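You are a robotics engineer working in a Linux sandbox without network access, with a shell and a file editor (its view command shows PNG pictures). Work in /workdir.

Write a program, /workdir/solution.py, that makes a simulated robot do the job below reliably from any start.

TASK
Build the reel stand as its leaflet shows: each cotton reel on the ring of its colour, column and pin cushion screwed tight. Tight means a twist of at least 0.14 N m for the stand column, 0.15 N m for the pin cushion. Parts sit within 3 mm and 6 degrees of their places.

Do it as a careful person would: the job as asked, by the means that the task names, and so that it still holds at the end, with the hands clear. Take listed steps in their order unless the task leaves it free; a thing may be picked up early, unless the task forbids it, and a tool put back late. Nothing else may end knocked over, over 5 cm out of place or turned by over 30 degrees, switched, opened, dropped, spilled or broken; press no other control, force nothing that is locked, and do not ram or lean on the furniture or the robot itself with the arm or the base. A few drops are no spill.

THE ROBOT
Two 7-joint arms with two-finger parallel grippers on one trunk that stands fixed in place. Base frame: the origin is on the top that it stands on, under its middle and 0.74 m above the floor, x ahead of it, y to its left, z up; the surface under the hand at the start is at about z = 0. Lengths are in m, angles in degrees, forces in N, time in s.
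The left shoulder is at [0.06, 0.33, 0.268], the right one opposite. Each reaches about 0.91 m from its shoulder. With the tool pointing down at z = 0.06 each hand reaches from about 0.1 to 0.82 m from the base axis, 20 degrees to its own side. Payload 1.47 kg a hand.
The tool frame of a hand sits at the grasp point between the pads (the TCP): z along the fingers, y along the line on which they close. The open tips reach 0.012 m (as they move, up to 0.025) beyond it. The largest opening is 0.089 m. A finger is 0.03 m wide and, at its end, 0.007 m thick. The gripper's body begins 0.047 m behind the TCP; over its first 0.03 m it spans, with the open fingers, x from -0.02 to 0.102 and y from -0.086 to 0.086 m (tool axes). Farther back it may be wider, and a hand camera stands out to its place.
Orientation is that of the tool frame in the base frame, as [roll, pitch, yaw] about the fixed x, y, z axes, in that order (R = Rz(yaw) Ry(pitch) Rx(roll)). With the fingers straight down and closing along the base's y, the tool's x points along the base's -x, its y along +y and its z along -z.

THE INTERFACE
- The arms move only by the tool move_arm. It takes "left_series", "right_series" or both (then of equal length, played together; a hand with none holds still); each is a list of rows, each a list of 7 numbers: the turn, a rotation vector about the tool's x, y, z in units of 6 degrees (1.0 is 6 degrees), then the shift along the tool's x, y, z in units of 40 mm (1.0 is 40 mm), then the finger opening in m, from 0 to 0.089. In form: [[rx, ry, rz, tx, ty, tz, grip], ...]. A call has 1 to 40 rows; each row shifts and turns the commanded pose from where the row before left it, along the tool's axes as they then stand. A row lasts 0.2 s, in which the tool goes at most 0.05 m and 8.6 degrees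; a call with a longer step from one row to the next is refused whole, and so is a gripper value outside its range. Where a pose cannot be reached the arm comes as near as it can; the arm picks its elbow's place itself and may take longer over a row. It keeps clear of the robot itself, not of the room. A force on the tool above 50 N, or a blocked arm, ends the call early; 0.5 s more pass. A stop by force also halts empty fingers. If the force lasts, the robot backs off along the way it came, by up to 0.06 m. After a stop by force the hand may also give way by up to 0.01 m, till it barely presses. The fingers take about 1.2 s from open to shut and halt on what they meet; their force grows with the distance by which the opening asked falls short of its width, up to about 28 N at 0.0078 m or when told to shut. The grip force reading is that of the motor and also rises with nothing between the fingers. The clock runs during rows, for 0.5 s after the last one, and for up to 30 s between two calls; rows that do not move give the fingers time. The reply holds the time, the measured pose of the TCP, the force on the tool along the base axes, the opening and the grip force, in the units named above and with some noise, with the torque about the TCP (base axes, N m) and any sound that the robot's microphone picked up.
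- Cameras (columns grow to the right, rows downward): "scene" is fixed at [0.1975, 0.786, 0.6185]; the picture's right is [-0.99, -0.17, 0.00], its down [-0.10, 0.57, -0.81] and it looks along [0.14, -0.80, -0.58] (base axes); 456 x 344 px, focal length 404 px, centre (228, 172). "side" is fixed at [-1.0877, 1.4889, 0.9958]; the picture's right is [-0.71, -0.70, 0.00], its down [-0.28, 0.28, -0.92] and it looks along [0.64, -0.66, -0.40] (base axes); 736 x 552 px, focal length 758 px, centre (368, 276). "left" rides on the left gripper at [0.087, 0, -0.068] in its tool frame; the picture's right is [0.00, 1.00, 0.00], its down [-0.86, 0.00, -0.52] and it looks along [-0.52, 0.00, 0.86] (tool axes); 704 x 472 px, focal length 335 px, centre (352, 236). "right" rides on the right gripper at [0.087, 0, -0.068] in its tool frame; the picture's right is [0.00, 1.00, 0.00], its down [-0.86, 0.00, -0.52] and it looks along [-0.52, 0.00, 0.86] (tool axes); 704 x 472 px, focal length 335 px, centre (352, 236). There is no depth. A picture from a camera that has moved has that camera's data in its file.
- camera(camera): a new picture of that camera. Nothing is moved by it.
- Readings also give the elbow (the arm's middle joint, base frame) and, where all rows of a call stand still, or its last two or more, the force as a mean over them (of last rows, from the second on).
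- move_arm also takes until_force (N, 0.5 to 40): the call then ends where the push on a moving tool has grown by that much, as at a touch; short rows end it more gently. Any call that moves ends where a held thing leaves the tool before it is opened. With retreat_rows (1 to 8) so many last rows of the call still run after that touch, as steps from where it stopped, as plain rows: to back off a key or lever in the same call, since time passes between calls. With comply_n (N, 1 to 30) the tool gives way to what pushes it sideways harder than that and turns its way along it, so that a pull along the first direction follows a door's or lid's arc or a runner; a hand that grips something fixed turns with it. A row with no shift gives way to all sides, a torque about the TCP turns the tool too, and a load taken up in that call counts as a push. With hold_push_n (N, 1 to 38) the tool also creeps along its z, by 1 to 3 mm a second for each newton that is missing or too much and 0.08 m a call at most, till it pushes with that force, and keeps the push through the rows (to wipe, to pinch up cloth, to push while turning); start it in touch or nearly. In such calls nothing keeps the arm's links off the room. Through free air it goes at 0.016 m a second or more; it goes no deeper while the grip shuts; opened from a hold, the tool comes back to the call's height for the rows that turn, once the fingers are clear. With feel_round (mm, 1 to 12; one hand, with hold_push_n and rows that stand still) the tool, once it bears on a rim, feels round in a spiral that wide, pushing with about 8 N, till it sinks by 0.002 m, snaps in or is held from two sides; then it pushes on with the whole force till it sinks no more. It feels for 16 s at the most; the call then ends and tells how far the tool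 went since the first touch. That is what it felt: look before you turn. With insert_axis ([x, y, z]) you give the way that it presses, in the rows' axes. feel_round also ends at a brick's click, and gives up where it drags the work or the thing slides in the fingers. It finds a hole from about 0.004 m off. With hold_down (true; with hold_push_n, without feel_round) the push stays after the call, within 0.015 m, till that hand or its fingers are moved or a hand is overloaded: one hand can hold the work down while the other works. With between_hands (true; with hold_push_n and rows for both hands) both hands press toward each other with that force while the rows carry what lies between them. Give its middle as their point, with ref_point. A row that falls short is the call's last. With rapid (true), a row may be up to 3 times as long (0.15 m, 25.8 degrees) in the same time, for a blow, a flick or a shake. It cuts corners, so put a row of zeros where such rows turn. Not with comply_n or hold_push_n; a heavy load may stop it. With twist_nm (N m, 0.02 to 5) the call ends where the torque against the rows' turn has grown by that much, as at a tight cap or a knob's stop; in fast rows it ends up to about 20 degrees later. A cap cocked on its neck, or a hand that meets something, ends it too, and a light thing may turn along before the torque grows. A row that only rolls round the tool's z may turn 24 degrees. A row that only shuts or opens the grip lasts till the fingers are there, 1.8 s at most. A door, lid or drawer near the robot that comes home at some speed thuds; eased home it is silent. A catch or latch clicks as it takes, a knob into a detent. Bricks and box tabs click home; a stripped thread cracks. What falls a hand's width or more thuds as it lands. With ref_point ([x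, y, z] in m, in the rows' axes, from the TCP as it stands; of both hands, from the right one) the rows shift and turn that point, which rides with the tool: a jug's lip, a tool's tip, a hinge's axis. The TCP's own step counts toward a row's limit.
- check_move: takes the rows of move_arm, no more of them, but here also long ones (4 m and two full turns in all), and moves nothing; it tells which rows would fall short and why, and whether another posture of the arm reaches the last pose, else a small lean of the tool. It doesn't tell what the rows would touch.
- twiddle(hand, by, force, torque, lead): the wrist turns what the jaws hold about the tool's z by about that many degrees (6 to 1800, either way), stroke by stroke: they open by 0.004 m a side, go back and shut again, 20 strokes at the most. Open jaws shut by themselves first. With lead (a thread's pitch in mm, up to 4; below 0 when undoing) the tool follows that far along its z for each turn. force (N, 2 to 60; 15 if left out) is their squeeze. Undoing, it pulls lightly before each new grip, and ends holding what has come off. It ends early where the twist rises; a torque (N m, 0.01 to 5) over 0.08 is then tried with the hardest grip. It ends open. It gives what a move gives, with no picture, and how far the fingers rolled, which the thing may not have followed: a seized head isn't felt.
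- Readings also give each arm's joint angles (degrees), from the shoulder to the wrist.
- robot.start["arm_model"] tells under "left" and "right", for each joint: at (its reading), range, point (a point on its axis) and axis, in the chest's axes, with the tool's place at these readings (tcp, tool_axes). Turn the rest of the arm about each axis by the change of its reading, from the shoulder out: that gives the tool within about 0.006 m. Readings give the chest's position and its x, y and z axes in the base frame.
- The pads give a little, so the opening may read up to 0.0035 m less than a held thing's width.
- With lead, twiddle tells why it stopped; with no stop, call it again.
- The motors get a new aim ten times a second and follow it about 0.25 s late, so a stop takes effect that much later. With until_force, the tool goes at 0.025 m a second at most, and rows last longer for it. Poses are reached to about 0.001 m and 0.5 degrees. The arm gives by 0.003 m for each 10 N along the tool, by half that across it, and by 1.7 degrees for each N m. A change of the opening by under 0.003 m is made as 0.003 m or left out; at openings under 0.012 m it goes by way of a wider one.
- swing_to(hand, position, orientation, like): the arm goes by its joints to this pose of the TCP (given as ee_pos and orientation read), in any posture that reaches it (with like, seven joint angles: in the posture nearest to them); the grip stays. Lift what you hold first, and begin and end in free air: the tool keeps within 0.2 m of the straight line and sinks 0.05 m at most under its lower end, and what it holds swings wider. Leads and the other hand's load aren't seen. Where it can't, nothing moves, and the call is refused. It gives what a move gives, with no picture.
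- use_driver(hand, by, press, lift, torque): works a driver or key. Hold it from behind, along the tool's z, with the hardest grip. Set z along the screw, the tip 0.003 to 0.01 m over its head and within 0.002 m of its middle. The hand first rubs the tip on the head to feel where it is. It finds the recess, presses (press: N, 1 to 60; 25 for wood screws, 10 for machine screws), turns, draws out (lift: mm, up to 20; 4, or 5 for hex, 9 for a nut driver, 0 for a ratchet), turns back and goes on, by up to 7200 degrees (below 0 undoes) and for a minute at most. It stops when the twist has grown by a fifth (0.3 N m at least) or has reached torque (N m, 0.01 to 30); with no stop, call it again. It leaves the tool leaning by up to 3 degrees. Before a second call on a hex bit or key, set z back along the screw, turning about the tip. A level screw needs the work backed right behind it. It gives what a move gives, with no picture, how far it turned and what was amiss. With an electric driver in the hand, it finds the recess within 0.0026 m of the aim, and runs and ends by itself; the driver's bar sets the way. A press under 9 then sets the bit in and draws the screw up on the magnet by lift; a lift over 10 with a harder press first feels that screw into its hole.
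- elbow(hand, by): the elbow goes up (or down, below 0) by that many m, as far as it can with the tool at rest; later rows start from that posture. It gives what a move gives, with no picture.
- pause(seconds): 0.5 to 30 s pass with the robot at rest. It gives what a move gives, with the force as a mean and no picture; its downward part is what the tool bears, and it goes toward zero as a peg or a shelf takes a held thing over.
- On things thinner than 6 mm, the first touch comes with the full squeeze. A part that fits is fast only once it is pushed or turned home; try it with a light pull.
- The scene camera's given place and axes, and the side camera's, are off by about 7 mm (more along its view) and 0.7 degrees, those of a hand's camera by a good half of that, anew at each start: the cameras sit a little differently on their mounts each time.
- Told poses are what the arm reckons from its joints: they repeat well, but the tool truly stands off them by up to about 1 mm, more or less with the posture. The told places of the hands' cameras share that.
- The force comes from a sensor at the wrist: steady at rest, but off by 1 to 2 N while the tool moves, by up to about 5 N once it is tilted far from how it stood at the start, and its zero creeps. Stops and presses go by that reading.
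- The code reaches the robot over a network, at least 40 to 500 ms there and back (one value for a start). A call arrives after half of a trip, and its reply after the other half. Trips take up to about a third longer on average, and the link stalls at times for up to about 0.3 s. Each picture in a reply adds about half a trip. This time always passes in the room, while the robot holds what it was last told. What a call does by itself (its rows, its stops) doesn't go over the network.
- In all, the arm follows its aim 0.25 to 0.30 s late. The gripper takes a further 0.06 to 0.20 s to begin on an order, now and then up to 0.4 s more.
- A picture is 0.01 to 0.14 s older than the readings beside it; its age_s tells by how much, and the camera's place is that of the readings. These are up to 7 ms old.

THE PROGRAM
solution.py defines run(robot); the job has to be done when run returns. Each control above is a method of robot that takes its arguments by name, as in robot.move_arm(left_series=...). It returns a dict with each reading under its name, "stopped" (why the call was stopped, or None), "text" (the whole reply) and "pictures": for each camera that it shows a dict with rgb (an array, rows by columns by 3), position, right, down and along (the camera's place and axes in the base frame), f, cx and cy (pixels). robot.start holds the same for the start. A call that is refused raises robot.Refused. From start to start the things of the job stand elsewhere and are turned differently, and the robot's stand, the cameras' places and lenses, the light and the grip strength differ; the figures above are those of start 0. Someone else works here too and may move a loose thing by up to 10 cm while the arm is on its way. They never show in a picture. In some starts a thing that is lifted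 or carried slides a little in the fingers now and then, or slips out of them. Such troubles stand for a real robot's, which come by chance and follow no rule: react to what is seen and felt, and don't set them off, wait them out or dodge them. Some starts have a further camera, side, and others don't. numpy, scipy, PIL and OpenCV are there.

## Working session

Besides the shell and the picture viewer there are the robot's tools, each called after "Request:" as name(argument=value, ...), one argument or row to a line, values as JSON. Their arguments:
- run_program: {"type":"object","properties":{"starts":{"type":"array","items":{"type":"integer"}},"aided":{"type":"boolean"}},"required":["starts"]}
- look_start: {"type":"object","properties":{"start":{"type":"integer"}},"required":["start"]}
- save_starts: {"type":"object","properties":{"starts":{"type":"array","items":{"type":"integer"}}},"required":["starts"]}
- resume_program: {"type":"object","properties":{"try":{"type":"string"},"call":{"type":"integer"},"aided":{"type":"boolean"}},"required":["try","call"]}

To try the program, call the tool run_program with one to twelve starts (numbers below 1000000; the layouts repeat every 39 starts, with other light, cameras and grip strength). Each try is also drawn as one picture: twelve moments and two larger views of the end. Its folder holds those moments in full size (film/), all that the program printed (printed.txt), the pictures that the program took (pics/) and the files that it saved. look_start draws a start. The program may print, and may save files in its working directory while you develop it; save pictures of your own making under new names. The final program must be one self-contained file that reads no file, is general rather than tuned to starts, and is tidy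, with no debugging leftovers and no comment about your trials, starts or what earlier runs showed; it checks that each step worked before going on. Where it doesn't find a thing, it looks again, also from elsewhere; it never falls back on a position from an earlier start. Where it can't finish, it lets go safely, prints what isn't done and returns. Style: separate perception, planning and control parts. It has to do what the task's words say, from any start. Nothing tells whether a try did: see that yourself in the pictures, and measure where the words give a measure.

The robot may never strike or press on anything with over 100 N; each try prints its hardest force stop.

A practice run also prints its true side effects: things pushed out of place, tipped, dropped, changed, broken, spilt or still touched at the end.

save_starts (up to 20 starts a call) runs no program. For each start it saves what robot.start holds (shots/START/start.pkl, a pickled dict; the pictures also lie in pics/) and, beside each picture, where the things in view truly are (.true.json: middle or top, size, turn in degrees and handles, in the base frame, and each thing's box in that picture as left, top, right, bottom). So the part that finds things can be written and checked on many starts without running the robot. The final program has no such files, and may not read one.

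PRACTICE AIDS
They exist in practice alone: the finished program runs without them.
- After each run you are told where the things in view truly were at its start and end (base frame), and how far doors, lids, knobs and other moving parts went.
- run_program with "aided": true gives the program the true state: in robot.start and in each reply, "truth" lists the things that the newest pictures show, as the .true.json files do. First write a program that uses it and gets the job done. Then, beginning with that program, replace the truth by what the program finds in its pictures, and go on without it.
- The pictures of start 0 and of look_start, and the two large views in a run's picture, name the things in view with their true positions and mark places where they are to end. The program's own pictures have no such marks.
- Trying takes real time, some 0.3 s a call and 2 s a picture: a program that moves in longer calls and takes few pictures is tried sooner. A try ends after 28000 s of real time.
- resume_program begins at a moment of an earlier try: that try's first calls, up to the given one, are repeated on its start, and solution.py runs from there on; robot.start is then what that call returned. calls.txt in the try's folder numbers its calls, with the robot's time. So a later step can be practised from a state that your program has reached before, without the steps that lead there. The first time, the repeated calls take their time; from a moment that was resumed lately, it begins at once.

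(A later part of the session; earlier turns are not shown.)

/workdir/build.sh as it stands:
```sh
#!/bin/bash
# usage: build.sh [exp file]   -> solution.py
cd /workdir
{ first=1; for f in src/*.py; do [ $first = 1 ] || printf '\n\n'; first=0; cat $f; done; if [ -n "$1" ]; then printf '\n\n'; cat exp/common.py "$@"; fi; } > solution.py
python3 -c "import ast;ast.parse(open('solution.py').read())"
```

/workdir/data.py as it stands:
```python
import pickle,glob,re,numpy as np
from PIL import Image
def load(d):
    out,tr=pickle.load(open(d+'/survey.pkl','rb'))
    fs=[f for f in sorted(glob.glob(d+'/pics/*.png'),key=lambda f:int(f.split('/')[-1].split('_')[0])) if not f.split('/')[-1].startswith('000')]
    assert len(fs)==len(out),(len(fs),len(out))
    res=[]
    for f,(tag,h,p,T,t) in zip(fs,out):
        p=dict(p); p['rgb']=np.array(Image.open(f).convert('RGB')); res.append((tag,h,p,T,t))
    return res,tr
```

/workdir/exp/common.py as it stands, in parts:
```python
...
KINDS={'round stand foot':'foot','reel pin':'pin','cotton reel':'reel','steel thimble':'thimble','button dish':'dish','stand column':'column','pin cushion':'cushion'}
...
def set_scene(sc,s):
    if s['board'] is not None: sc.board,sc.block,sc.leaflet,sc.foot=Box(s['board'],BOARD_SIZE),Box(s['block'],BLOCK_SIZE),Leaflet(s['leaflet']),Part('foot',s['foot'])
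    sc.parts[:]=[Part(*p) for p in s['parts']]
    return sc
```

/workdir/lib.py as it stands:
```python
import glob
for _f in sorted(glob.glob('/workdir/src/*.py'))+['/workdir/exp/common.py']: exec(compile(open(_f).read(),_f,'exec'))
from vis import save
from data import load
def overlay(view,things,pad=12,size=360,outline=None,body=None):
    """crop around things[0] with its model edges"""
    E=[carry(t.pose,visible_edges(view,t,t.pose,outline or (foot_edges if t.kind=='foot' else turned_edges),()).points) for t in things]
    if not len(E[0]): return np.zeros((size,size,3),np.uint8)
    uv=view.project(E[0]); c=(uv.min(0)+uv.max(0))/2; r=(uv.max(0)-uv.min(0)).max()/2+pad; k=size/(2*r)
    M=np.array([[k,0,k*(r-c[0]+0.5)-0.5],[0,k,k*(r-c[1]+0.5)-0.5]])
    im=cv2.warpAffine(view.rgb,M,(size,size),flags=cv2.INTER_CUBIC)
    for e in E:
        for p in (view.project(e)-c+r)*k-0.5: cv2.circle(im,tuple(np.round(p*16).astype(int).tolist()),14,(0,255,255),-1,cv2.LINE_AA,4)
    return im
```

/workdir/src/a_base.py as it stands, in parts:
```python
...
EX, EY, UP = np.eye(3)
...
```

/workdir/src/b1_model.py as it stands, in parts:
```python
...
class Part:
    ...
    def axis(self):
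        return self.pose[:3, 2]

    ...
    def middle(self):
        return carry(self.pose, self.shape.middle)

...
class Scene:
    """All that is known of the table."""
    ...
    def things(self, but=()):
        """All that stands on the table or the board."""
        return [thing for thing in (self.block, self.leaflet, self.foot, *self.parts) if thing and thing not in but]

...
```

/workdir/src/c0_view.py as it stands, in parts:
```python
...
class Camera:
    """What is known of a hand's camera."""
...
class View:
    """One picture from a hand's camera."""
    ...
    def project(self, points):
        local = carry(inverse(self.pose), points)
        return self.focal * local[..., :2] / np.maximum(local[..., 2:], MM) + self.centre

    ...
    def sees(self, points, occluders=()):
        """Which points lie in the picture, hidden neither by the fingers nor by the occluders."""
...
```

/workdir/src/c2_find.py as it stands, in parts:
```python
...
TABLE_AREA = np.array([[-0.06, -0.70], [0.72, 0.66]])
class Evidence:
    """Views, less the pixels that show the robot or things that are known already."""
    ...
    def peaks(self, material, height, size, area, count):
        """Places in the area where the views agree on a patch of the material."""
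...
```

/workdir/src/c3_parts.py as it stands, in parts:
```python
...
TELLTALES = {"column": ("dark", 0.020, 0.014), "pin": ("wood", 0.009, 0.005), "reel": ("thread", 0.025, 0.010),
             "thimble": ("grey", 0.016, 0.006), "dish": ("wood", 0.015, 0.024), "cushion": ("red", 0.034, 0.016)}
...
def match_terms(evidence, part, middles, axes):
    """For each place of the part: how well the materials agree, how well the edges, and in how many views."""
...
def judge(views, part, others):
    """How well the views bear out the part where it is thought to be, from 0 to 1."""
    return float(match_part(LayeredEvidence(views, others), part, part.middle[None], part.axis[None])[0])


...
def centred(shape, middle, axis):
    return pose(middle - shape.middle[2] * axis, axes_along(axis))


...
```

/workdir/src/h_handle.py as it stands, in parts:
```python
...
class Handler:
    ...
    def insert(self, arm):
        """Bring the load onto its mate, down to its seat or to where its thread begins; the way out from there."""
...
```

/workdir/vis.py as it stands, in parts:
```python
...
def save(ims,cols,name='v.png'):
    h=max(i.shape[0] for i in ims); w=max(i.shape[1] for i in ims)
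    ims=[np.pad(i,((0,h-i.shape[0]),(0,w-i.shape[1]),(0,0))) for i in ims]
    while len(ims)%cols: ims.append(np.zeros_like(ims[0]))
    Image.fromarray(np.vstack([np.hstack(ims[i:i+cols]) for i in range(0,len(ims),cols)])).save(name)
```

```bash
cd /workdir; cut -c1-260 runs/013_start0/log.txt | head -90
```

```text
    0 c0 p0 SWEEP
   61 c38 p12 find_foot (189.3,36.3,9.4) -33 m 0.92
   61 c38 p12 find_board (337.7,38.6,0.0) -3 m 0.74
   61 c38 p12 find_block (423.8,239.1,9.0) -5 m 0.78
   61 c38 p12 find_leaflet (513.5,-15.8,0.0) -1 m 0.78
   76 c50 p16 calib 6 4 (-0.0,2.0,2.6) 0.16 deg cast [-0.016 -0.052  0.   ] err(-0.3,0.2,-2.4) tilt 6/6
  101 c65 p20 calib 6 4 (-2.6,2.0,-2.0) 0.50 deg cast [-0.008 -0.044  0.   ] err(-0.2,0.4,1.9) tilt 6/6
  101 c65 p20 find_foot (191.7,38.0,10.0) -32 m 0.92
  101 c65 p20 find_board (337.7,42.0,0.0) -3 m 0.74
  101 c65 p20 find_block (421.8,239.4,9.0) -3 m 0.80
  101 c65 p20 find_leaflet (513.2,-13.3,0.0) -0 m 0.80
  101 c65 p20 find dish 0..11 (203.8,234.3,17.1) m 0.84 tilt 11
  101 c65 p20 find column 0..11 (337.2,333.1,22.8) m 0.65 tilt 91
  101 c65 p20 find cushion 0..11 (388.6,-260.1,38.7) m 0.70 tilt 0
  101 c65 p20 find red reel 0..11 (367.8,-93.7,34.0) m 0.73 tilt 0
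  101 c65 p20 find yellow reel 0..11 (198.8,-108.2,33.7) m 0.69 tilt 0
  101 c65 p20 find green reel 0..11 (308.7,-233.9,33.5) m 0.64 tilt 0
  101 c65 p20 find blue reel 0..11 (-85.4,-576.4,15.9) m 0.31 tilt 87
  101 c65 p20 find purple reel 0..11 (384.8,-350.7,24.4) m 0.68 tilt 0
  101 c65 p20 find thimble 0..11 (284.8,-186.0,20.3) m 0.39 tilt 1
  101 c65 p20 DRAG (46.0,-6.0,0.0)
  121 c68 p21 foot [20] (191.6,36.7,30.9) yaw -32.8 sup 1.00 n 190 err(-0.4,0.7,1.9) tilt 6/6 
  130 c71 p21 gripped foot op 0.0076
  141 c75 p21 RECOVER None []
  154 c85 p24 foot [21, 22, 23] (238.2,29.5,31.7) yaw -33.8 sup 1.00 n 570 err(0.2,-0.5,1.7) tilt 0/0 
  166 c93 p26 find column [24, 25] (337.6,332.8,22.4) m 0.59 err(-0.4,-0.2,-2.6) tilt 91/91
  166 c93 p26 PLAN column (337.6,332.8,22.4) t91 az131 -> (0, 'left', 'cost 5.1 lean 37 open 0.043') dt 2
  175 c97 p27 confirmed column err(-0.4,-0.1,-2.5) tilt 91/91 m 0.58
  183 c100 p27 gripped column op 0.0285
  185 c101 p27   reply left [] (336.0,336.0,95.3) op 0.0000 F [ 0.3 -1.1  1.4] stopped in row 5 (left hand): the held thing left the tool; the commanded pose is now the measured one
  185 c101 p27 RECOVER Setback('a move ended early (stopped in row 5 (left hand): the held thing left the tool; the commanded pose is now the measured one)') ['mount', 'take', 'glide']
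  198 c110 p29 find column [27, 28] (332.7,342.0,21.2) m 0.66 err(0.7,0.0,-2.8) tilt 92/91
  198 c110 p29 PLAN column (332.7,342.0,21.2) t92 az126 -> (0, 'left', 'cost 4.0 lean 46 open 0.043') dt 1
  205 c114 p30 confirmed column err(0.6,-0.1,-2.2) tilt 92/91 m 0.55
  213 c117 p30 gripped column op 0.0293
  220 c122 p31 inhand column 30 shift (0.3,-0.0,4.0) ang 0.3 m 0.61 err(-1.9,5.2,-3.7) tilt 0/1 | before err(-1.0,2.7,-0.7) tilt 0/1
  226 c124 p31   reply left ['until_force'] (327.8,295.6,90.9) op 0.0293 F [-0.9  0.9  0.1] stopped in row 13 (left hand): the force on the tool changed by as much as was asked; the commanded pose now lies on the row's line, as far along as the tool got
  238 c134 p33 find column [31, 32] (323.7,307.2,61.3) m 0.61 err(-0.3,0.2,-2.7) tilt 0/0
  238 c134 p33 PLAN column (323.7,307.2,61.3) t0 az0 -> (None, 'left', 'cost 0.6 lean 0 open 0.043') dt 0
  241 c137 p34 confirmed column err(-0.2,0.2,-2.7) tilt 0/0 m 0.60
  250 c140 p34 gripped column op 0.0293
  256 c144 p35 inhand column 34 shift (-1.7,0.1,4.2) ang 0.1 m 0.49 err(0.6,1.5,-6.2) tilt 0/0 | before err(-0.1,-0.1,-2.0) tilt 0/0
  256 c144 p35 find_foot (238.4,26.0,6.8) -34 m 0.75
  256 c144 p35 foot [34] (238.4,29.6,27.1) yaw -33.7 sup 1.00 n 157 err(0.4,-0.4,-2.9) tilt 0/0 
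  261 c146 p35   reply left ['until_force'] (237.8,28.0,136.4) op 0.0293 F [-0.3  0.3  1. ] stopped in row 12 (left hand): the force on the tool changed by as much as was asked; the commanded pose now lies on the row's line, as far along as the tool got
  266 c147 p35   reply left ['hold_push_n', 'feel_round', 'insert_axis'] (238.1,29.4,126.8) op 0.0293 F [-0.5 -0.5  1.1] the left tool went since the first touch: [0.0, 0.0023, -0.0094] | stopped in row 6 (left hand): it sank and bears again, or is held from t
  266 c147 p35 press_home True z over seat (-0.4,0.4,-0.1)
  305 c148 p35   reply left ['hand', 'by', 'force', 'torque', 'lead'] (238.2,29.6,124.1) op 0.0437 F [-0.3  0.   0.5] fingers rolled: 540.0 | strokes: 5
  345 c149 p35   reply left ['hand', 'by', 'force', 'torque', 'lead'] (237.4,29.4,120.8) op 0.0437 F [-0.2  0.1  0.3] fingers rolled: 540.0 | strokes: 5
  384 c150 p35   reply left ['hand', 'by', 'force', 'torque', 'lead'] (235.9,30.2,119.7) op 0.0429 F [-0.1  0.2  0.3] fingers rolled: 349.0 | strokes: 5 | stopped: the twist at the wrist rose to the torque asked for
  396 c151 p35   reply left ['hand', 'by', 'force', 'torque', 'lead'] (235.9,30.4,119.5) op 0.0437 F [-0.2  0.   0.2] fingers rolled: 2.0 | strokes: 2 | stopped: the twist at the wrist rose to the torque asked for
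  401 c155 p36 foot [35] (236.5,29.1,27.1) yaw -35.1 sup 1.00 n 170 err(0.5,0.1,-2.9) tilt 0/0 
  401 c155 p36 onmate column [35] off (-0.2,0.4,-3.5) m 0.58 err(0.4,0.4,-5.9) tilt 0/0
  401 c155 p36 is_home column False
  401 c155 p36 RECOVER Setback('the foot cannot be looked at') ['mount', 'fit', 'look_at_foot']
  411 c162 p38 find column [36, 37] (236.0,29.1,87.2) m 0.52 err(-0.0,0.1,-2.8) tilt 0/0
  411 c162 p38 onmate column [36, 37] off (-0.3,0.0,-0.3) m 0.52 err(0.1,0.1,-2.7) tilt 0/0
  411 c162 p38 PLAN column (236.1,29.1,87.3) t0 az0 -> (None, 'left', 'cost 0.0 lean 0 open 0.043') dt 0
  415 c165 p39 confirmed column err(-0.0,0.1,-2.7) tilt 0/0 m 0.48
  424 c168 p39 gripped column op 0.0289
  428 c172 p40 inhand column 39 shift (-1.4,0.2,4.3) ang 0.1 m 0.44 err(-1.4,0.9,-6.8) tilt 0/0 | before err(-0.1,0.3,-2.5) tilt 0/0
  428 c172 p40 find_foot (228.6,38.2,14.5) -70 m 0.60
  428 c172 p40 RECOVER Setback('the foot is not to be seen') ['mount', 'fit', 'insert', 'bring_over_seat', 'read_foot']
  435 c177 p41 inhand column 40 shift (0.5,0.1,0.3) ang 0.1 m 0.42 err(-2.7,0.7,-6.2) tilt 0/3 | before err(-3.2,1.1,-5.9) tilt 0/3
  444 c182 p42 inhand column 41 shift (0.1,0.0,9.1) ang 0.3 m 0.26 err(14.4,-7.8,-35.7) tilt 0/0 | before err(14.4,-7.8,-26.5) tilt 0/0
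  449 c184 p42   reply left ['until_force'] (321.8,280.5,102.5) op 0.0285 F [ -0.1  -0.1 -12.7] stopped in row 12 (left hand): the force on the tool changed by as much as was asked; the commanded pose now lies on the row's line, as far along as the tool got
  463 c194 p44 find column [42, 43] (326.5,281.2,27.9) m 0.33 err(18.5,-7.8,-62.1) tilt 95/0
  463 c194 p44 SWEEP
  525 c233 p56 find_foot (314.2,291.7,9.0) -65 m 0.92
  525 c233 p56 find_board (338.0,40.4,0.0) -3 m 0.78
  525 c233 p56 find_block (696.6,-441.3,9.0) -0 m 0.63
  525 c233 p56 find_leaflet (513.6,-15.6,0.0) 0 m 0.74
  525 c233 p56 find blue reel 44..55 (496.4,13.6,21.9) m 0.45 tilt 73
  525 c233 p56 find column 44..55 (233.3,658.7,28.6) m 0.20 tilt 77
  525 c233 p56 onmate column 44..55 off (-0.2,-0.1,-2.6) m 0.55 err(-0.2,-0.5,-4.2) tilt 0/0
  537 c239 p58 find column [56, 57] (222.4,328.1,26.6) m 0.15 err(-88.6,36.1,-63.4) tilt 90/0
  537 c239 p58 onmate column [56, 57] off (-0.4,0.0,-0.1) m 0.49 err(-0.1,-0.3,-1.7) tilt 0/0
  537 c239 p58 PLAN column (310.9,291.7,88.3) t0 az0 -> (None, 'left', 'cost 1.0 lean 0 open 0.043') dt 0
  540 c242 p59 confirmed column err(-0.0,-0.3,-1.7) tilt 0/0 m 0.41
  549 c245 p59 gripped column op 0.0293
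  554 c249 p60 inhand column 59 shift (-1.7,0.2,4.8) ang 0.1 m 0.37 err(-2.1,0.0,-6.6) tilt 0/0 | before err(-0.3,0.2,-1.8) tilt 0/0
  554 c249 p60 find_foot (295.7,285.2,11.0) -95 m 0.59
  554 c249 p60 RECOVER Setback('the foot is not to be seen') ['mount', 'fit', 'insert', 'bring_over_seat', 'read_foot']
  562 c254 p61 inhand column 60 shift (2.4,0.0,0.8) ang 8.3 m 0.42 err(-1.8,-0.6,-6.9) tilt 8/8 | before err(-4.2,-1.0,-6.1) tilt 0/8
  568 c258 p62 inhand column 61 shift (3.2,-0.1,4.1) ang 6.0 m 0.22 err(-1.9,-0.9,-37.1) tilt 6/1 | before err(-4.5,-1.5,-32.6) tilt 0/1
  572 c260 p62   reply left ['until_force'] (428.2,108.6,136.6) op 0.0285 F [-2.7  0.  -8.2] stopped in row 2 (left hand): the force on the tool changed by as much as was asked; the commanded pose now lies on the row's line, as far along as the tool got
  585 c269 p64 find column [62, 63] (295.4,-24.0,31.5) m 0.31 err(-100.6,-111.0,-80.5) tilt 101/21
  585 c269 p64 SWEEP
  650 c308 p76 find_foot (411.0,103.8,17.2) -67 m 0.63
  650 c308 p76 find_board (339.7,39.7,0.0) -3 m 0.81
```

View /workdir/runs/013_start0/film.png

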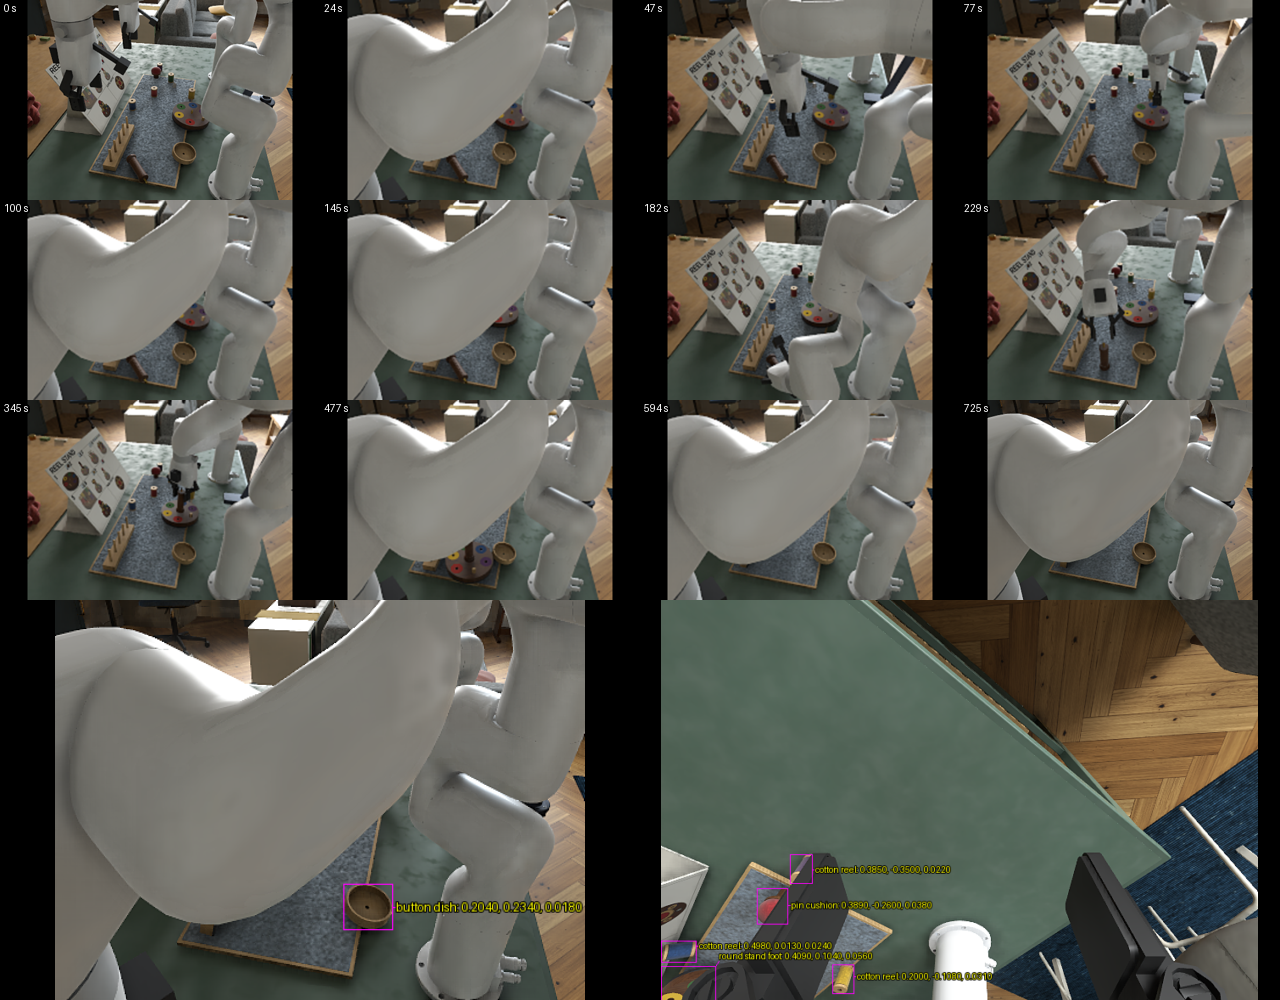

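```bash
cd /workdir && cut -c1-230 runs/013_start7/log.txt | sed -e "s/; the commanded pose now lies.*//; s/stopped in row/row/; s/the force on the tool changed by as much as was asked/TOUCH/" | head -120
```

```text
    0 c0 p0 SWEEP
   65 c38 p12 find_foot (294.6,36.4,5.1) 1 m 0.95
   65 c38 p12 find_board (296.3,32.0,0.0) 1 m 0.72
   65 c38 p12 find_block (362.6,237.7,9.0) 0 m 0.78
   65 c38 p12 find_leaflet (467.5,26.3,0.0) -1 m 0.74
   88 c50 p16 calib 6 4 (6.6,0.9,-5.3) 0.72 deg cast [ 0.004 -0.072  0.   ] err(-0.2,-0.2,-0.6) tilt 0/0
  114 c65 p20 calib 6 4 (-2.5,0.3,0.2) 0.18 deg cast [ 0.016 -0.064  0.   ] err(0.2,-0.6,-2.1) tilt 0/0
  114 c65 p20 find_foot (296.5,35.4,9.3) 1 m 0.95
  114 c65 p20 find_board (297.3,34.3,0.0) 1 m 0.81
  114 c65 p20 find_block (364.0,239.6,9.0) 1 m 0.84
  114 c65 p20 find_leaflet (467.7,25.1,0.0) -1 m 0.83
  114 c65 p20 find dish 0..11 (161.7,159.2,18.4) m 0.87 tilt 1
  114 c65 p20 find column 0..11 (277.6,260.3,23.1) m 0.67 tilt 91
  114 c65 p20 find cushion 0..11 (301.0,172.7,36.3) m 0.77 tilt 2
  114 c65 p20 find red reel 0..11 (258.0,-325.4,20.9) m 0.77 tilt 1
  114 c65 p20 find yellow reel 0..11 (437.9,-301.0,21.0) m 0.72 tilt 0
  114 c65 p20 find green reel 0..11 (166.3,-205.3,30.7) m 0.64 tilt 1
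  114 c65 p20 find blue reel 0..11 (422.4,-111.1,30.3) m 0.62 tilt 1
  114 c65 p20 find purple reel 0..11 (426.5,3.0,30.4) m 0.71 tilt 1
  114 c65 p20 find thimble 0..11 (191.9,-675.3,10.1) m 0.34 tilt 127
  148 c74 p22 find column [20, 21] (277.2,260.5,25.7) m 0.62 err(0.2,0.5,0.7) tilt 89/91
  148 c74 p22 PLAN column (277.2,260.5,25.7) t89 az70 -> (0, 'left', 'cost 5.4 lean 53 open 0.043') dt 2
  156 c78 p23 confirmed column err(0.2,0.4,0.3) tilt 89/91 m 0.59
  164 c81 p23 gripped column op 0.0296
  172 c86 p24 inhand column 23 shift (-2.0,0.1,3.0) ang 0.0 m 0.56 err(0.6,0.4,-3.8) tilt 0/2 | before err(-0.5,0.3,-0.4) tilt 0/2
  179 c88 p24   reply left ['until_force'] (269.4,-132.9,86.9) op 0.0296 F [0.  0.1 0.7] row 15 (left hand): TOUCH
  194 c98 p26 find column [24, 25] (281.4,-130.6,63.8) m 0.57 err(0.4,0.4,-0.2) tilt 0/0
  194 c98 p26 PLAN column (281.4,-130.6,63.8) t0 az0 -> (None, 'left', 'cost 0.0 lean 0 open 0.043') dt 0
  198 c101 p27 confirmed column err(0.3,0.4,-0.2) tilt 0/0 m 0.54
  207 c104 p27 gripped column op 0.0292
  213 c108 p28 inhand column 27 shift (-2.1,0.0,4.3) ang 0.2 m 0.33 err(-1.2,-1.3,-4.2) tilt 0/0 | before err(-0.2,0.6,0.1) tilt 0/0
  213 c108 p28 foot [27] (295.5,34.5,27.9) yaw 0.9 sup 0.97 n 152 err(-0.5,-0.5,-2.1) tilt 0/0 
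  219 c110 p28 press_home True z over seat (-0.6,-1.5,2.1)
  250 c111 p28   reply left ['hand', 'by', 'force', 'torque', 'lead'] (296.0,35.3,128.8) op 0.0428 F [ 0.3 -0.1  0.9] fingers rolled: 540.0 | strokes: 4
  292 c112 p28   reply left ['hand', 'by', 'force', 'torque', 'lead'] (296.3,35.2,126.7) op 0.0428 F [0.3 0.2 1. ] fingers rolled: 540.0 | strokes: 5
  329 c113 p28   reply left ['hand', 'by', 'force', 'torque', 'lead'] (296.2,34.8,124.1) op 0.0437 F [0.2 0.3 1.3] fingers rolled: 343.0 | strokes: 4 | stopped: the twist at the wrist rose to the torque asked for
  342 c114 p28   reply left ['hand', 'by', 'force', 'torque', 'lead'] (296.0,35.0,124.0) op 0.0428 F [0.4 0.2 1. ] fingers rolled: 1.0 | strokes: 2 | stopped: the twist at the wrist rose to the torque asked for
  347 c118 p29 foot [28] (296.0,35.7,28.0) yaw 0.9 sup 0.97 n 158 err(0.0,0.7,-2.0) tilt 0/0 
  347 c118 p29 onmate column [28] off (-0.1,0.3,-2.7) m 0.58 err(-0.0,0.9,-4.2) tilt 0/0
  347 c118 p29 is_home column True
  347 c118 p29 PLAN pin for the red ring (368.8,160.5,49.0) t0 az-114 -> (None, 'left', 'cost 0.5 lean 0 open 0.022') dt 0
  350 c121 p30 confirmed pin for the red ring err(-0.1,0.3,0.1) tilt 0/0 m 0.48
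  360 c124 p30 gripped pin for the red ring op 0.0076
  366 c128 p31 inhand pin for the red ring 30 shift (0.5,-0.1,4.7) ang 6.3 m 0.54 err(-0.0,-0.2,-5.0) tilt 6/0 | before err(0.4,-0.4,-0.3) tilt 0/0
  366 c128 p31 foot [30] (296.4,34.9,28.1) yaw 0.9 sup 0.80 n 195 err(0.4,-0.1,-1.9) tilt 0/0 
  372 c131 p32 inhand pin for the red ring 31 shift (0.5,-0.1,0.1) ang 0.2 m 0.65 err(0.2,-1.6,-4.7) tilt 0/6 | before err(0.3,-1.1,-4.6) tilt 0/6
  372 c131 p32 foot [31] (296.4,34.9,28.1) yaw 0.9 sup 0.80 n 243 err(0.4,-0.1,-1.9) tilt 0/0 
  379 c134 p33 inhand pin for the red ring 32 shift (0.2,-0.0,-0.0) ang 0.1 m 0.66 err(0.2,-1.1,-4.4) tilt 0/6 | before err(0.2,-1.0,-4.5) tilt 0/6
  379 c134 p33 foot [32] (296.3,35.3,28.3) yaw 0.9 sup 0.73 n 235 err(0.3,0.3,-1.7) tilt 0/0 
  386 c136 p33   reply left ['until_force'] (270.0,88.4,102.0) op 0.0076 F [ 0.2 -0.3  0.7] row 18 (left hand): TOUCH
  394 c137 p33   reply left ['hold_push_n', 'feel_round', 'insert_axis'] (268.6,86.3,92.9) op 0.0076 F [0.2 0.7 1.7] the left tool went since the first touch: [-0.0017, -0.0017, -0.0087] | row 6 (left hand): it sank and
  394 c137 p33 press_home True z over seat (-1.1,-0.9,-4.2)
  402 c142 p34 foot [33] (295.8,35.9,28.3) yaw 0.1 sup 0.73 n 273 err(-0.2,-0.1,-1.7) tilt 0/0 
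  402 c142 p34 onmate pin for the red ring [33] off (0.0,0.0,0.4) m 0.64 err(-0.2,0.6,-0.2) tilt 0/0
  402 c142 p34 is_home pin for the red ring True
  402 c142 p34 PLAN pin for the yellow ring (368.2,201.3,49.1) t0 az-103 -> (None, 'left', 'cost 0.4 lean 0 open 0.022') dt 0
  406 c145 p35 confirmed pin for the yellow ring err(-0.5,0.0,0.2) tilt 0/0 m 0.38
  415 c148 p35 gripped pin for the yellow ring op 0.0076
  420 c152 p36 inhand pin for the yellow ring 35 shift (-0.2,-0.1,0.0) ang 0.2 m 0.71 err(-0.4,-0.3,0.2) tilt 0/0 | before err(-0.4,-0.5,0.3) tilt 0/0
  420 c152 p36 foot [35] (295.3,36.2,28.4) yaw 0.1 sup 0.79 n 236 err(-0.7,0.2,-1.6) tilt 0/0 
  428 c155 p37 inhand pin for the yellow ring 36 shift (-1.4,-0.1,3.3) ang 0.5 m 0.67 err(-0.7,2.2,-3.0) tilt 1/0 | before err(-0.4,0.9,0.2) tilt 0/0
  428 c155 p37 foot [36] (295.4,36.4,28.5) yaw 0.2 sup 0.73 n 230 err(-0.6,0.4,-1.5) tilt 0/0 
  435 c157 p37 press_home True z over seat (0.2,0.2,-1.2)
  444 c162 p38 foot [37] (295.3,36.2,28.5) yaw 0.2 sup 0.78 n 248 err(-0.7,0.2,-1.5) tilt 0/0 
  444 c162 p38 onmate pin for the yellow ring [37] off (0.1,0.0,0.1) m 0.55 err(-0.7,0.0,-0.3) tilt 0/0
  444 c162 p38 is_home pin for the yellow ring True
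  444 c162 p38 PLAN pin for the green ring (366.9,241.0,49.2) t0 az-108 -> (None, 'left', 'cost 0.2 lean 0 open 0.022') dt 0
  448 c165 p39 confirmed pin for the green ring err(0.3,-0.2,0.3) tilt 0/0 m 0.48
  457 c168 p39 gripped pin for the green ring op 0.0076
  463 c172 p40 inhand pin for the green ring 39 shift (-0.0,-0.0,-0.1) ang 0.4 m 0.69 err(0.3,0.4,0.5) tilt 1/0 | before err(0.3,0.4,0.4) tilt 0/0
  463 c172 p40 foot [39] (295.1,36.2,28.6) yaw 0.1 sup 0.80 n 224 err(-0.9,0.2,-1.4) tilt 0/0 
  470 c175 p41 inhand pin for the green ring 40 shift (-1.6,0.1,9.0) ang 6.9 m 0.64 err(-1.7,0.4,-8.3) tilt 7/0 | before err(-0.3,-0.3,0.7) tilt 0/0
  470 c175 p41 foot [40] (295.1,36.3,28.6) yaw 0.1 sup 0.91 n 151 err(-0.9,0.3,-1.4) tilt 0/0 
  476 c177 p41   reply left ['until_force'] (345.1,38.5,111.8) op 0.0076 F [0.2 0.2 1.4] row 15 (left hand): TOUCH
  494 c178 p41   reply left ['hold_push_n', 'feel_round', 'insert_axis'] (347.1,34.6,109.0) op 0.0080 F [2.7 3.6 8.6] the left tool went since the first touch: [0.0011, -0.003, -0.0027]
  494 c178 p41 press_home True z over seat (3.3,-3.1,6.7)
  503 c183 p42 foot [41] (295.4,36.2,28.7) yaw 0.0 sup 0.76 n 259 err(-0.6,0.2,-1.3) tilt 0/0 
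  503 c183 p42 onmate pin for the green ring [41] off (1.0,2.2,15.7) m 0.69 err(21.4,-22.5,29.3) tilt 5/90
  503 c183 p42 is_home pin for the green ring False
  515 c192 p45 foot [42, 43, 44] (295.4,36.0,29.1) yaw 0.1 sup 0.73 n 749 err(-0.6,-0.0,-0.9) tilt 0/0 
  515 c192 p45 onmate pin for the green ring [42, 43, 44] off (-0.8,0.6,4.6) m 0.29 err(19.6,-24.3,18.7) tilt 1/90
  515 c192 p45 is_home pin for the green ring False
  515 c192 p45 RECOVER Setback('it is not home') ['mount', 'fit']
  518 c193 p45 PLAN pin for the blue ring (366.8,280.8,49.3) t0 az-99 -> (None, 'left', 'cost 0.4 lean 0 open 0.022') dt 0
  521 c196 p46 confirmed pin for the blue ring err(-0.4,-0.2,0.4) tilt 0/0 m 0.43
  530 c199 p46 gripped pin for the blue ring op 0.0080
  537 c203 p47 inhand pin for the blue ring 46 shift (0.3,-0.1,0.4) ang 0.4 m 0.67 err(-0.5,0.5,0.5) tilt 0/0 | before err(-0.8,0.5,0.9) tilt 0/0
  537 c203 p47 foot [46] (295.4,36.2,29.1) yaw -0.0 sup 0.75 n 215 err(-0.6,0.2,-0.9) tilt 0/0 
  544 c206 p48 inhand pin for the blue ring 47 shift (-0.1,0.0,0.1) ang 0.1 m 0.63 err(-0.1,0.7,0.1) tilt 0/0 | before err(-0.0,0.7,0.2) tilt 0/0
  544 c206 p48 foot [47] (295.2,36.2,29.2) yaw 0.1 sup 0.86 n 163 err(-0.8,0.2,-0.8) tilt 0/0 
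  552 c208 p48 press_home True z over seat (1.0,-0.2,-0.1)
  560 c213 p49 foot [48] (295.7,36.3,29.2) yaw 0.1 sup 0.69 n 276 err(-0.3,0.3,-0.8) tilt 0/0 
  560 c213 p49 onmate pin for the blue ring [48] off (1.1,-0.6,4.8) m 0.65 err(0.8,-0.1,4.9) tilt 2/0
  560 c213 p49 is_home pin for the blue ring False
  572 c222 p52 foot [49, 50, 51] (295.6,36.0,29.4) yaw 0.0 sup 0.74 n 745 err(-0.4,0.0,-0.6) tilt 0/0 
  572 c222 p52 onmate pin for the blue ring [49, 50, 51] off (0.3,-0.1,-0.0) m 0.65 err(-0.1,0.1,0.3) tilt 0/0
  572 c222 p52 is_home pin for the blue ring True
  572 c222 p52 PLAN pin for the purple ring (366.1,320.8,49.4) t0 az-103 -> (None, 'left', 'cost 0.5 lean 0 open 0.022') dt 0
  577 c225 p53 confirmed pin for the purple ring err(0.1,-0.3,0.5) tilt 0/0 m 0.35
  586 c228 p53 gripped pin for the purple ring op 0.0080
  595 c233 p54 inhand pin for the purple ring 53 shift (-1.5,-0.2,9.0) ang 6.0 m 0.56 err(1.1,1.3,-8.3) tilt 6/0 | before err(-0.3,0.7,0.7) tilt 0/0
  595 c233 p54 foot [53] (295.2,36.1,29.4) yaw 0.1 sup 0.68 n 228 err(-0.8,0.1,-0.6) tilt 0/0 
  599 c236 p55 inhand pin for the purple ring 54 shift (0.2,-0.0,-0.0) ang 0.2 m 0.68 err(0.1,1.2,-8.2) tilt 0/6 | before err(0.1,1.4,-8.2) tilt 0/6
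  599 c236 p55 foot [54] (295.6,36.0,29.4) yaw 0.1 sup 0.80 n 181 err(-0.4,0.0,-0.6) tilt 0/0 
  606 c239 p56 inhand pin for the purple ring 55 shift (0.0,-0.0,-0.1) ang 0.1 m 0.68 err(-0.1,1.1,-8.9) tilt 0/6 | before err(-0.1,1.1,-9.1) tilt 0/6
  606 c239 p56 foot [55] (295.3,36.2,29.3) yaw 0.1 sup 0.88 n 140 err(-0.7,0.2,-0.7) tilt 0/0 
  613 c241 p56   reply left ['until_force'] (269.6,-8.1,111.8) op 0.0080 F [-0.1  0.6  0.9] row 16 (left hand): TOUCH
  630 c242 p56   reply left ['hold_push_n', 'feel_round', 'insert_axis'] (266.8,-9.6,109.3) op 0.0076 F [ 2.2 -1.8  8.1] the left tool went since the first touch: [-0.0034, -0.001, -0.0027]
  630 c242 p56 press_home True z over seat (-2.0,-3.5,6.5)
  635 c244 p56 RECOVER Setback('a move fell short') ['mount', 'fit', 'release', 'withdraw', 'glide']
  649 c253 p58 find pin for the green ring [56, 57] (344.7,41.3,39.5) m 0.47 err(15.7,-19.7,0.5) tilt 92/90
  649 c253 p58 onmate pin for the green ring [56, 57] off (18.9,165.1,-2.7) m 0.21 err(44.8,118.4,-2.2) tilt 1/0
  649 c253 p58 onmate pin for the green ring [56, 57] off (18.9,165.1,-2.7) m 0.21 err(44.8,118.4,-2.2) tilt 1/0
  649 c253 p58 is_home pin for the green ring False
  649 c253 p58 PLAN pin for the green ring (344.7,41.3,39.5) t92 az-52 -> None dt 5
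  663 c260 p60 find purple reel [58, 59] (425.9,3.7,30.8) m 0.70 err(-1.1,-0.3,-0.2) tilt 1/0
  667 c263 p61 confirmed purple reel err(-0.5,-0.4,0.2) tilt 0/0 m 0.67
  676 c266 p61 gripped purple reel op 0.0288
  681 c270 p62 inhand purple reel 61 shift (-1.0,-0.0,0.6) ang 0.1 m 0.58 err(-0.2,0.4,-0.4) tilt 0/0 | before err(0.4,-0.4,0.2) tilt 0/0
  686 c272 p62   reply left ['until_force'] (314.6,-131.6,57.6) op 0.0283 F [0.1 0.3 1.3] row 5 (left hand): TOUCH
```

```bash
cd /workdir && export OMP_NUM_THREADS=1 OPENBLAS_NUM_THREADS=1 && sed -n '243,247p' runs/013_start7/calls.txt | cut -c1-300; ls runs/013_start7 runs/013_start7/pics | head -24; cat >> lib.py <<'EOF'
from PIL import Image
class Run:
    def __init__(s,d):
        s.d=glob.glob(f'/workdir/runs/{d}*')[0] if not d.startswith('/') else d; s.recs=[]
        with open(s.d+'/views.pkl','rb') as f:
            while True:
                try: s.recs.append(pickle.load(f))
                except EOFError: break
        s.pics=[p for p in sorted(glob.glob(s.d+'/pics/*.png')) if not p.split('/')[-1].startswith('000_')]
        s.cams={}
        for r in s.recs: s.cams[r['hand']]=Camera(r['mount'],r['cast'])
    def view(s,n):
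        r=s.recs[n]; v=View(dict(rgb=np.array(Image.open(s.pics[n]).convert('RGB')),f=r['f'],cx=r['c'][0],cy=r['c'][1]),s.cams[r['hand']],r['tool'],r['opening'],r['hulls']); v.n=n; v.truth=r['truth']; return v
    def scene(s,n): return set_scene(Scene(),s.recs[n]['scene'])
def terr(p,truth,place=None):
    p=p if place is None else replace(p,pose=place)
    c=[t for t in truth if KINDS.get(t['name'])==p.kind]
    if not c: return np.full(3,np.nan)
    t=min(c,key=lambda t:np.linalg.norm(np.array(t['centre'])-p.middle)); return (p.middle-t['centre'])*1000
EOF
cat > /tmp/t.py <<'EOF'
import sys; sys.path.insert(0,'/workdir')
from lib import *
R=Run('013_start7'); print(len(R.recs),len(R.pics))
ims=[]
for n in (23,27,30,36,40,61):
    v=R.view(n); ims.append(v.rgb[60:472,150:560])
save(ims,3)
EOF
python3 /tmp/t.py
```

```text
243 632.0 s move_arm
244 635.4 s move_arm
245 637.8 s move_arm
246 639.5 s swing_to
247 641.9 s swing_to
runs/013_start7:
calls.txt
film
film.png
log.txt
pics
printed.txt
solution.py
views.pkl

runs/013_start7/pics:
000_left.json
000_left.png
000_right.json
000_right.png
000_scene.json
000_scene.png
000_side.json
000_side.png
005_right.json
005_right.png
009_right.json
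009_right.png
013_right.json
92 92
```

View /workdir/v.png

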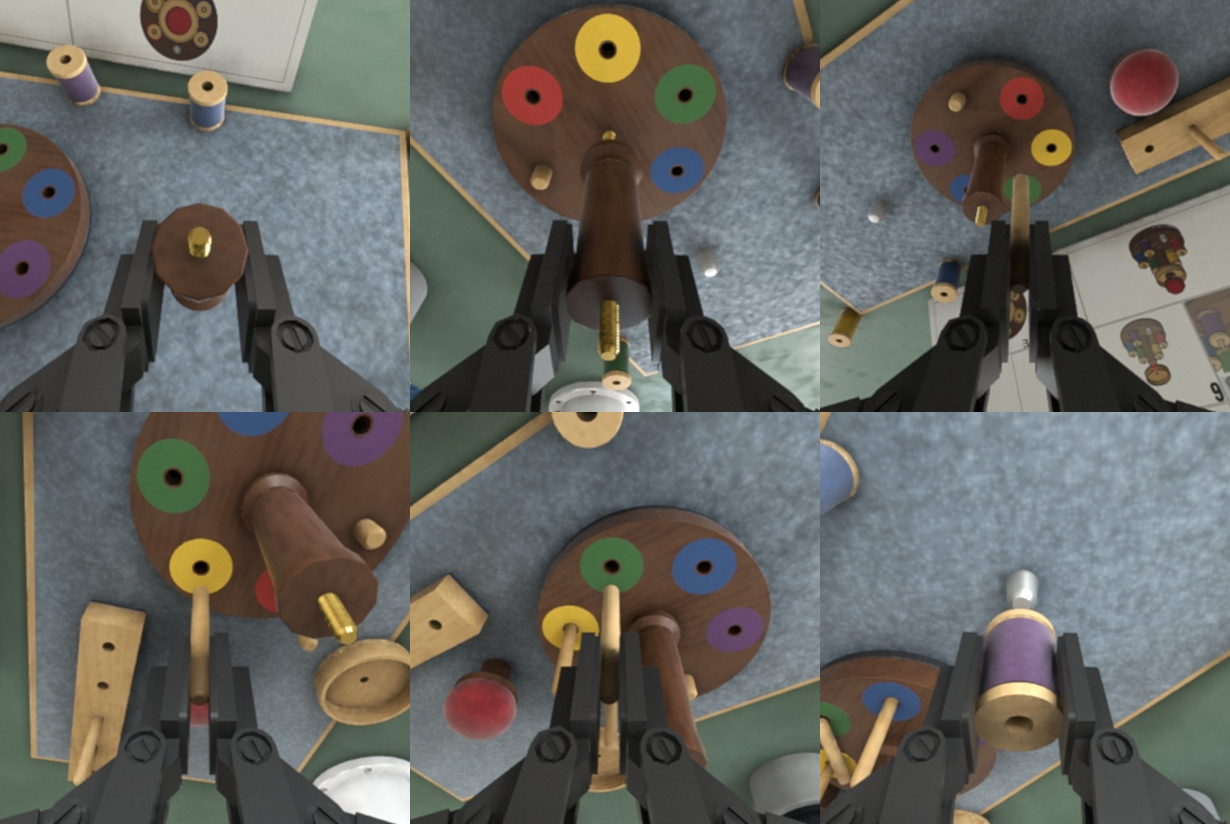

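```bash
cd /workdir && export OMP_NUM_THREADS=1 OPENBLAS_NUM_THREADS=1 && cat > /tmp/t.py <<'EOF'
import sys; sys.path.insert(0,'/workdir')
from lib import *
ims=[]
for d,name,true in (('013_start7','thimble',[0.306,-0.123,0.02]),('013_start0','blue reel',[0.439,0.019,0.031])):
    R=Run(d); V=[R.view(n) for n in range(12)]; sc=R.scene(20); p=[q for q in sc.parts if q.name==name][0]
    others=sc.things(but=[p]); mat,h,size=TELLTALES[p.kind]
    ev=Evidence(V,[t for t in others if t is not sc.foot])
    sp=ev.peaks(p.colour if mat=='thread' else mat,h,size,TABLE_AREA,12); print(sp.round(3).tolist())
    p.pose=centred(p.shape,np.array(true),UP)
    print('true',match_terms(ev,p,p.middle[None],p.axis[None]),judge(V,p,others))
    for v in V:
        if v.sees(p.middle[None])[0]:
            print(v.n,np.round(match_terms(Evidence([v],[t for t in others if t is not sc.foot]),p,p.middle[None],p.axis[None]),2).ravel(),end='; ')
            u=v.project(p.middle); ims.append(cv2.resize(cv2.getRectSubPix(v.rgb,(80,80),tuple(map(float,u))),(160,160),interpolation=cv2.INTER_CUBIC))
    print()
save(ims,8)
EOF
python3 /tmp/t.py
```

```text
[[0.204, -0.672, 0.016], [0.18, -0.672, 0.016], [0.22, -0.7, 0.016], [0.196, -0.7, 0.016], [0.32, -0.7, 0.016], [0.252, -0.68, 0.016], [0.272, -0.692, 0.016], [0.3, -0.7, 0.016], [0.052, -0.668, 0.016], [0.412, -0.672, 0.016], [0.308, -0.124, 0.016], [0.388, -0.7, 0.016]]
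true (array([0.3166]), array([0.406]), array([10.])) 0.3612935333947775
0 [0.28 0.32 1.  ]; 1 [0.2  0.38 1.  ]; 2 [0.25 0.38 1.  ]; 3 [0.31 0.35 1.  ]; 4 [0.26 0.39 1.  ]; 5 [0.29 0.27 1.  ]; 6 [0.25 0.31 1.  ]; 7 [0.32 0.32 1.  ]; 10 [0.31 0.38 1.  ]; 11 [0.21 0.35 1.  ]; 
[[0.18, -0.016, 0.025], [-0.06, -0.572, 0.025], [-0.06, 0.164, 0.025], [-0.06, -0.14, 0.025], [-0.06, -0.416, 0.025], [-0.06, 0.256, 0.025], [-0.06, 0.228, 0.025], [-0.06, -0.208, 0.025], [-0.06, -0.1, 0.025], [-0.06, -0.232, 0.025], [-0.06, 0.084, 0.025], [0.436, 0.016, 0.025]]
true (array([0.5932]), array([0.6986]), array([7.3281])) 0.6516474960208687
0 [0.44 0.55 1.  ]; 4 [0.5  0.61 1.  ]; 5 [0.55 0.67 1.  ]; 6 [0.53 0.6  1.  ]; 8 [0.53 0.62 1.  ]; 10 [0.4 0.7 1. ]; 11 [0.68 0.51 1.  ]; 
```

View /workdir/v.png

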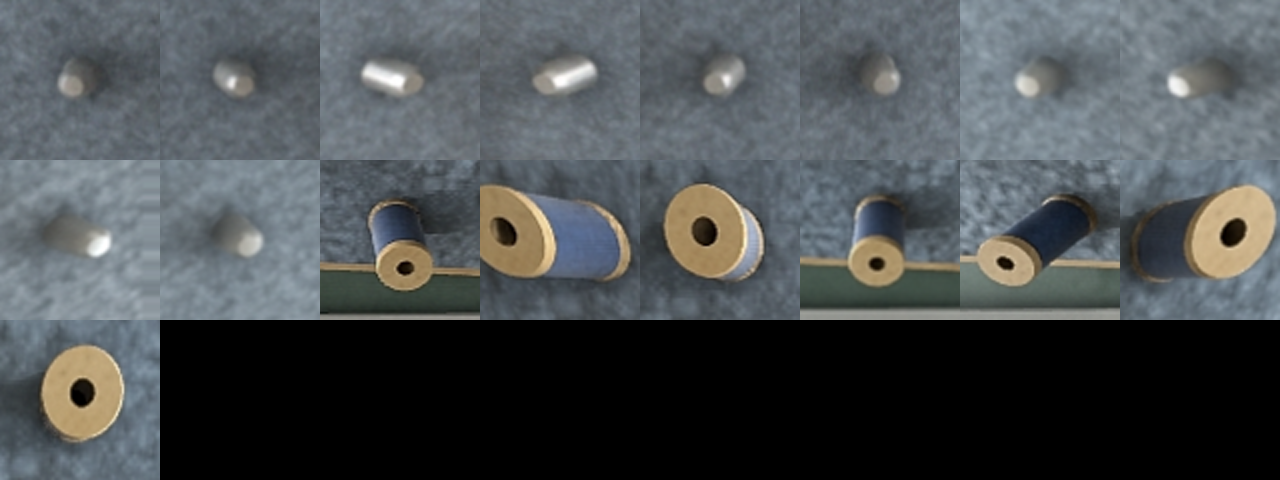

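```bash
cd /workdir && export OMP_NUM_THREADS=1 OPENBLAS_NUM_THREADS=1 && cat > /tmp/t.py <<'EOF'
import sys; sys.path.insert(0,'/workdir')
from lib import *
R=Run('013_start7')
for n in (53,54,55,56): r=R.recs[n]; print(n,r['hand'],r['call'],r['tool'][:3,3],r['tool'][:3,2],np.degrees(r['joints']).round())
EOF
python3 /tmp/t.py; grep -c . runs/013_start7/log.txt; sed -n '121,135p' runs/013_start7/log.txt | cut -c1-200; cat runs/013_start7/pics/005_right.json | head -c 900
```

```text
53 left 233 [ 0.2685 -0.0114  0.2415] [ 0. -0. -1.] [ 57. -14.   2. 129.   0.  65. -92.]
54 left 236 [ 0.2698 -0.0077  0.2505] [-0.0546 -0.0872 -0.9947] [ 53. -16.   2. 131.   7.  64. -68.]
55 left 239 [ 0.2696 -0.0078  0.1466] [-0.0546 -0.0872 -0.9947] [ 53.  -9.   3. 141.   8.  45. -70.]
56 left 249 [0.3573 0.0317 0.1238] [ 0.0205 -0.0098 -0.9997] [ 38.  -1.   7. 137.  -0.  43.  16.]
191
  707 c283 p64 find pin for the green ring [62, 63] (336.1,52.0,40.0) m 0.64 err(7.1,-9.0,1.0) tilt 91/90
  707 c283 p64 onmate pin for the green ring [62, 63] off (18.6,124.5,-3.8) m 0.26 err(44.6,77.8,-3.4) tilt 1/0
  707 c283 p64 onmate pin for the green ring [62, 63] off (18.6,124.5,-3.8) m 0.26 err(44.6,77.8,-3.4) tilt 1/0
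  707 c283 p64 is_home pin for the green ring False
  707 c283 p64 PLAN pin for the green ring (336.1,52.0,40.0) t91 az-52 -> None dt 6
  707 c283 p64 RECOVER Setback('there is no way to take it') ['mount', 'make_room']
  728 c291 p66 find pin for the purple ring [64, 65] (262.8,40.1,39.8) m 0.53 err(-2.2,18.1,0.8) tilt 90/90
  743 c299 p68 find pin for the purple ring [66, 67] (265.3,21.9,39.3) m 0.80 err(0.3,-0.1,0.3) tilt 90/90
  743 c299 p68 is_home pin for the purple ring False
  743 c299 p68 PLAN pin for the purple ring (265.3,21.9,39.3) t90 az-82 -> None dt 5
  743 c299 p68 RECOVER Setback('there is no way to take it') ['mount', 'make_room']
  770 c308 p70 find pin for the green ring [68, 69] (328.7,61.4,40.0) m 0.77 err(-0.3,0.4,1.0) tilt 91/90
  770 c308 p70 onmate pin for the green ring [68, 69] off (18.6,164.4,-4.0) m 0.23 err(44.5,117.7,-3.5) tilt 0/0
  770 c308 p70 onmate pin for the green ring [68, 69] off (18.6,164.4,-4.0) m 0.23 err(44.5,117.7,-3.5) tilt 0/0
  770 c308 p70 is_home pin for the green ring False
{"position": [0.2045, -0.0392, 0.3473], "right": [0.0036, 1.0, -0.0009], "down": [0.9384, -0.0031, 0.3456], "along": [0.3456, -0.002, -0.9384], "f": 334.6, "cx": 352.0, "cy": 236.0, "age_s": 0.082}
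```

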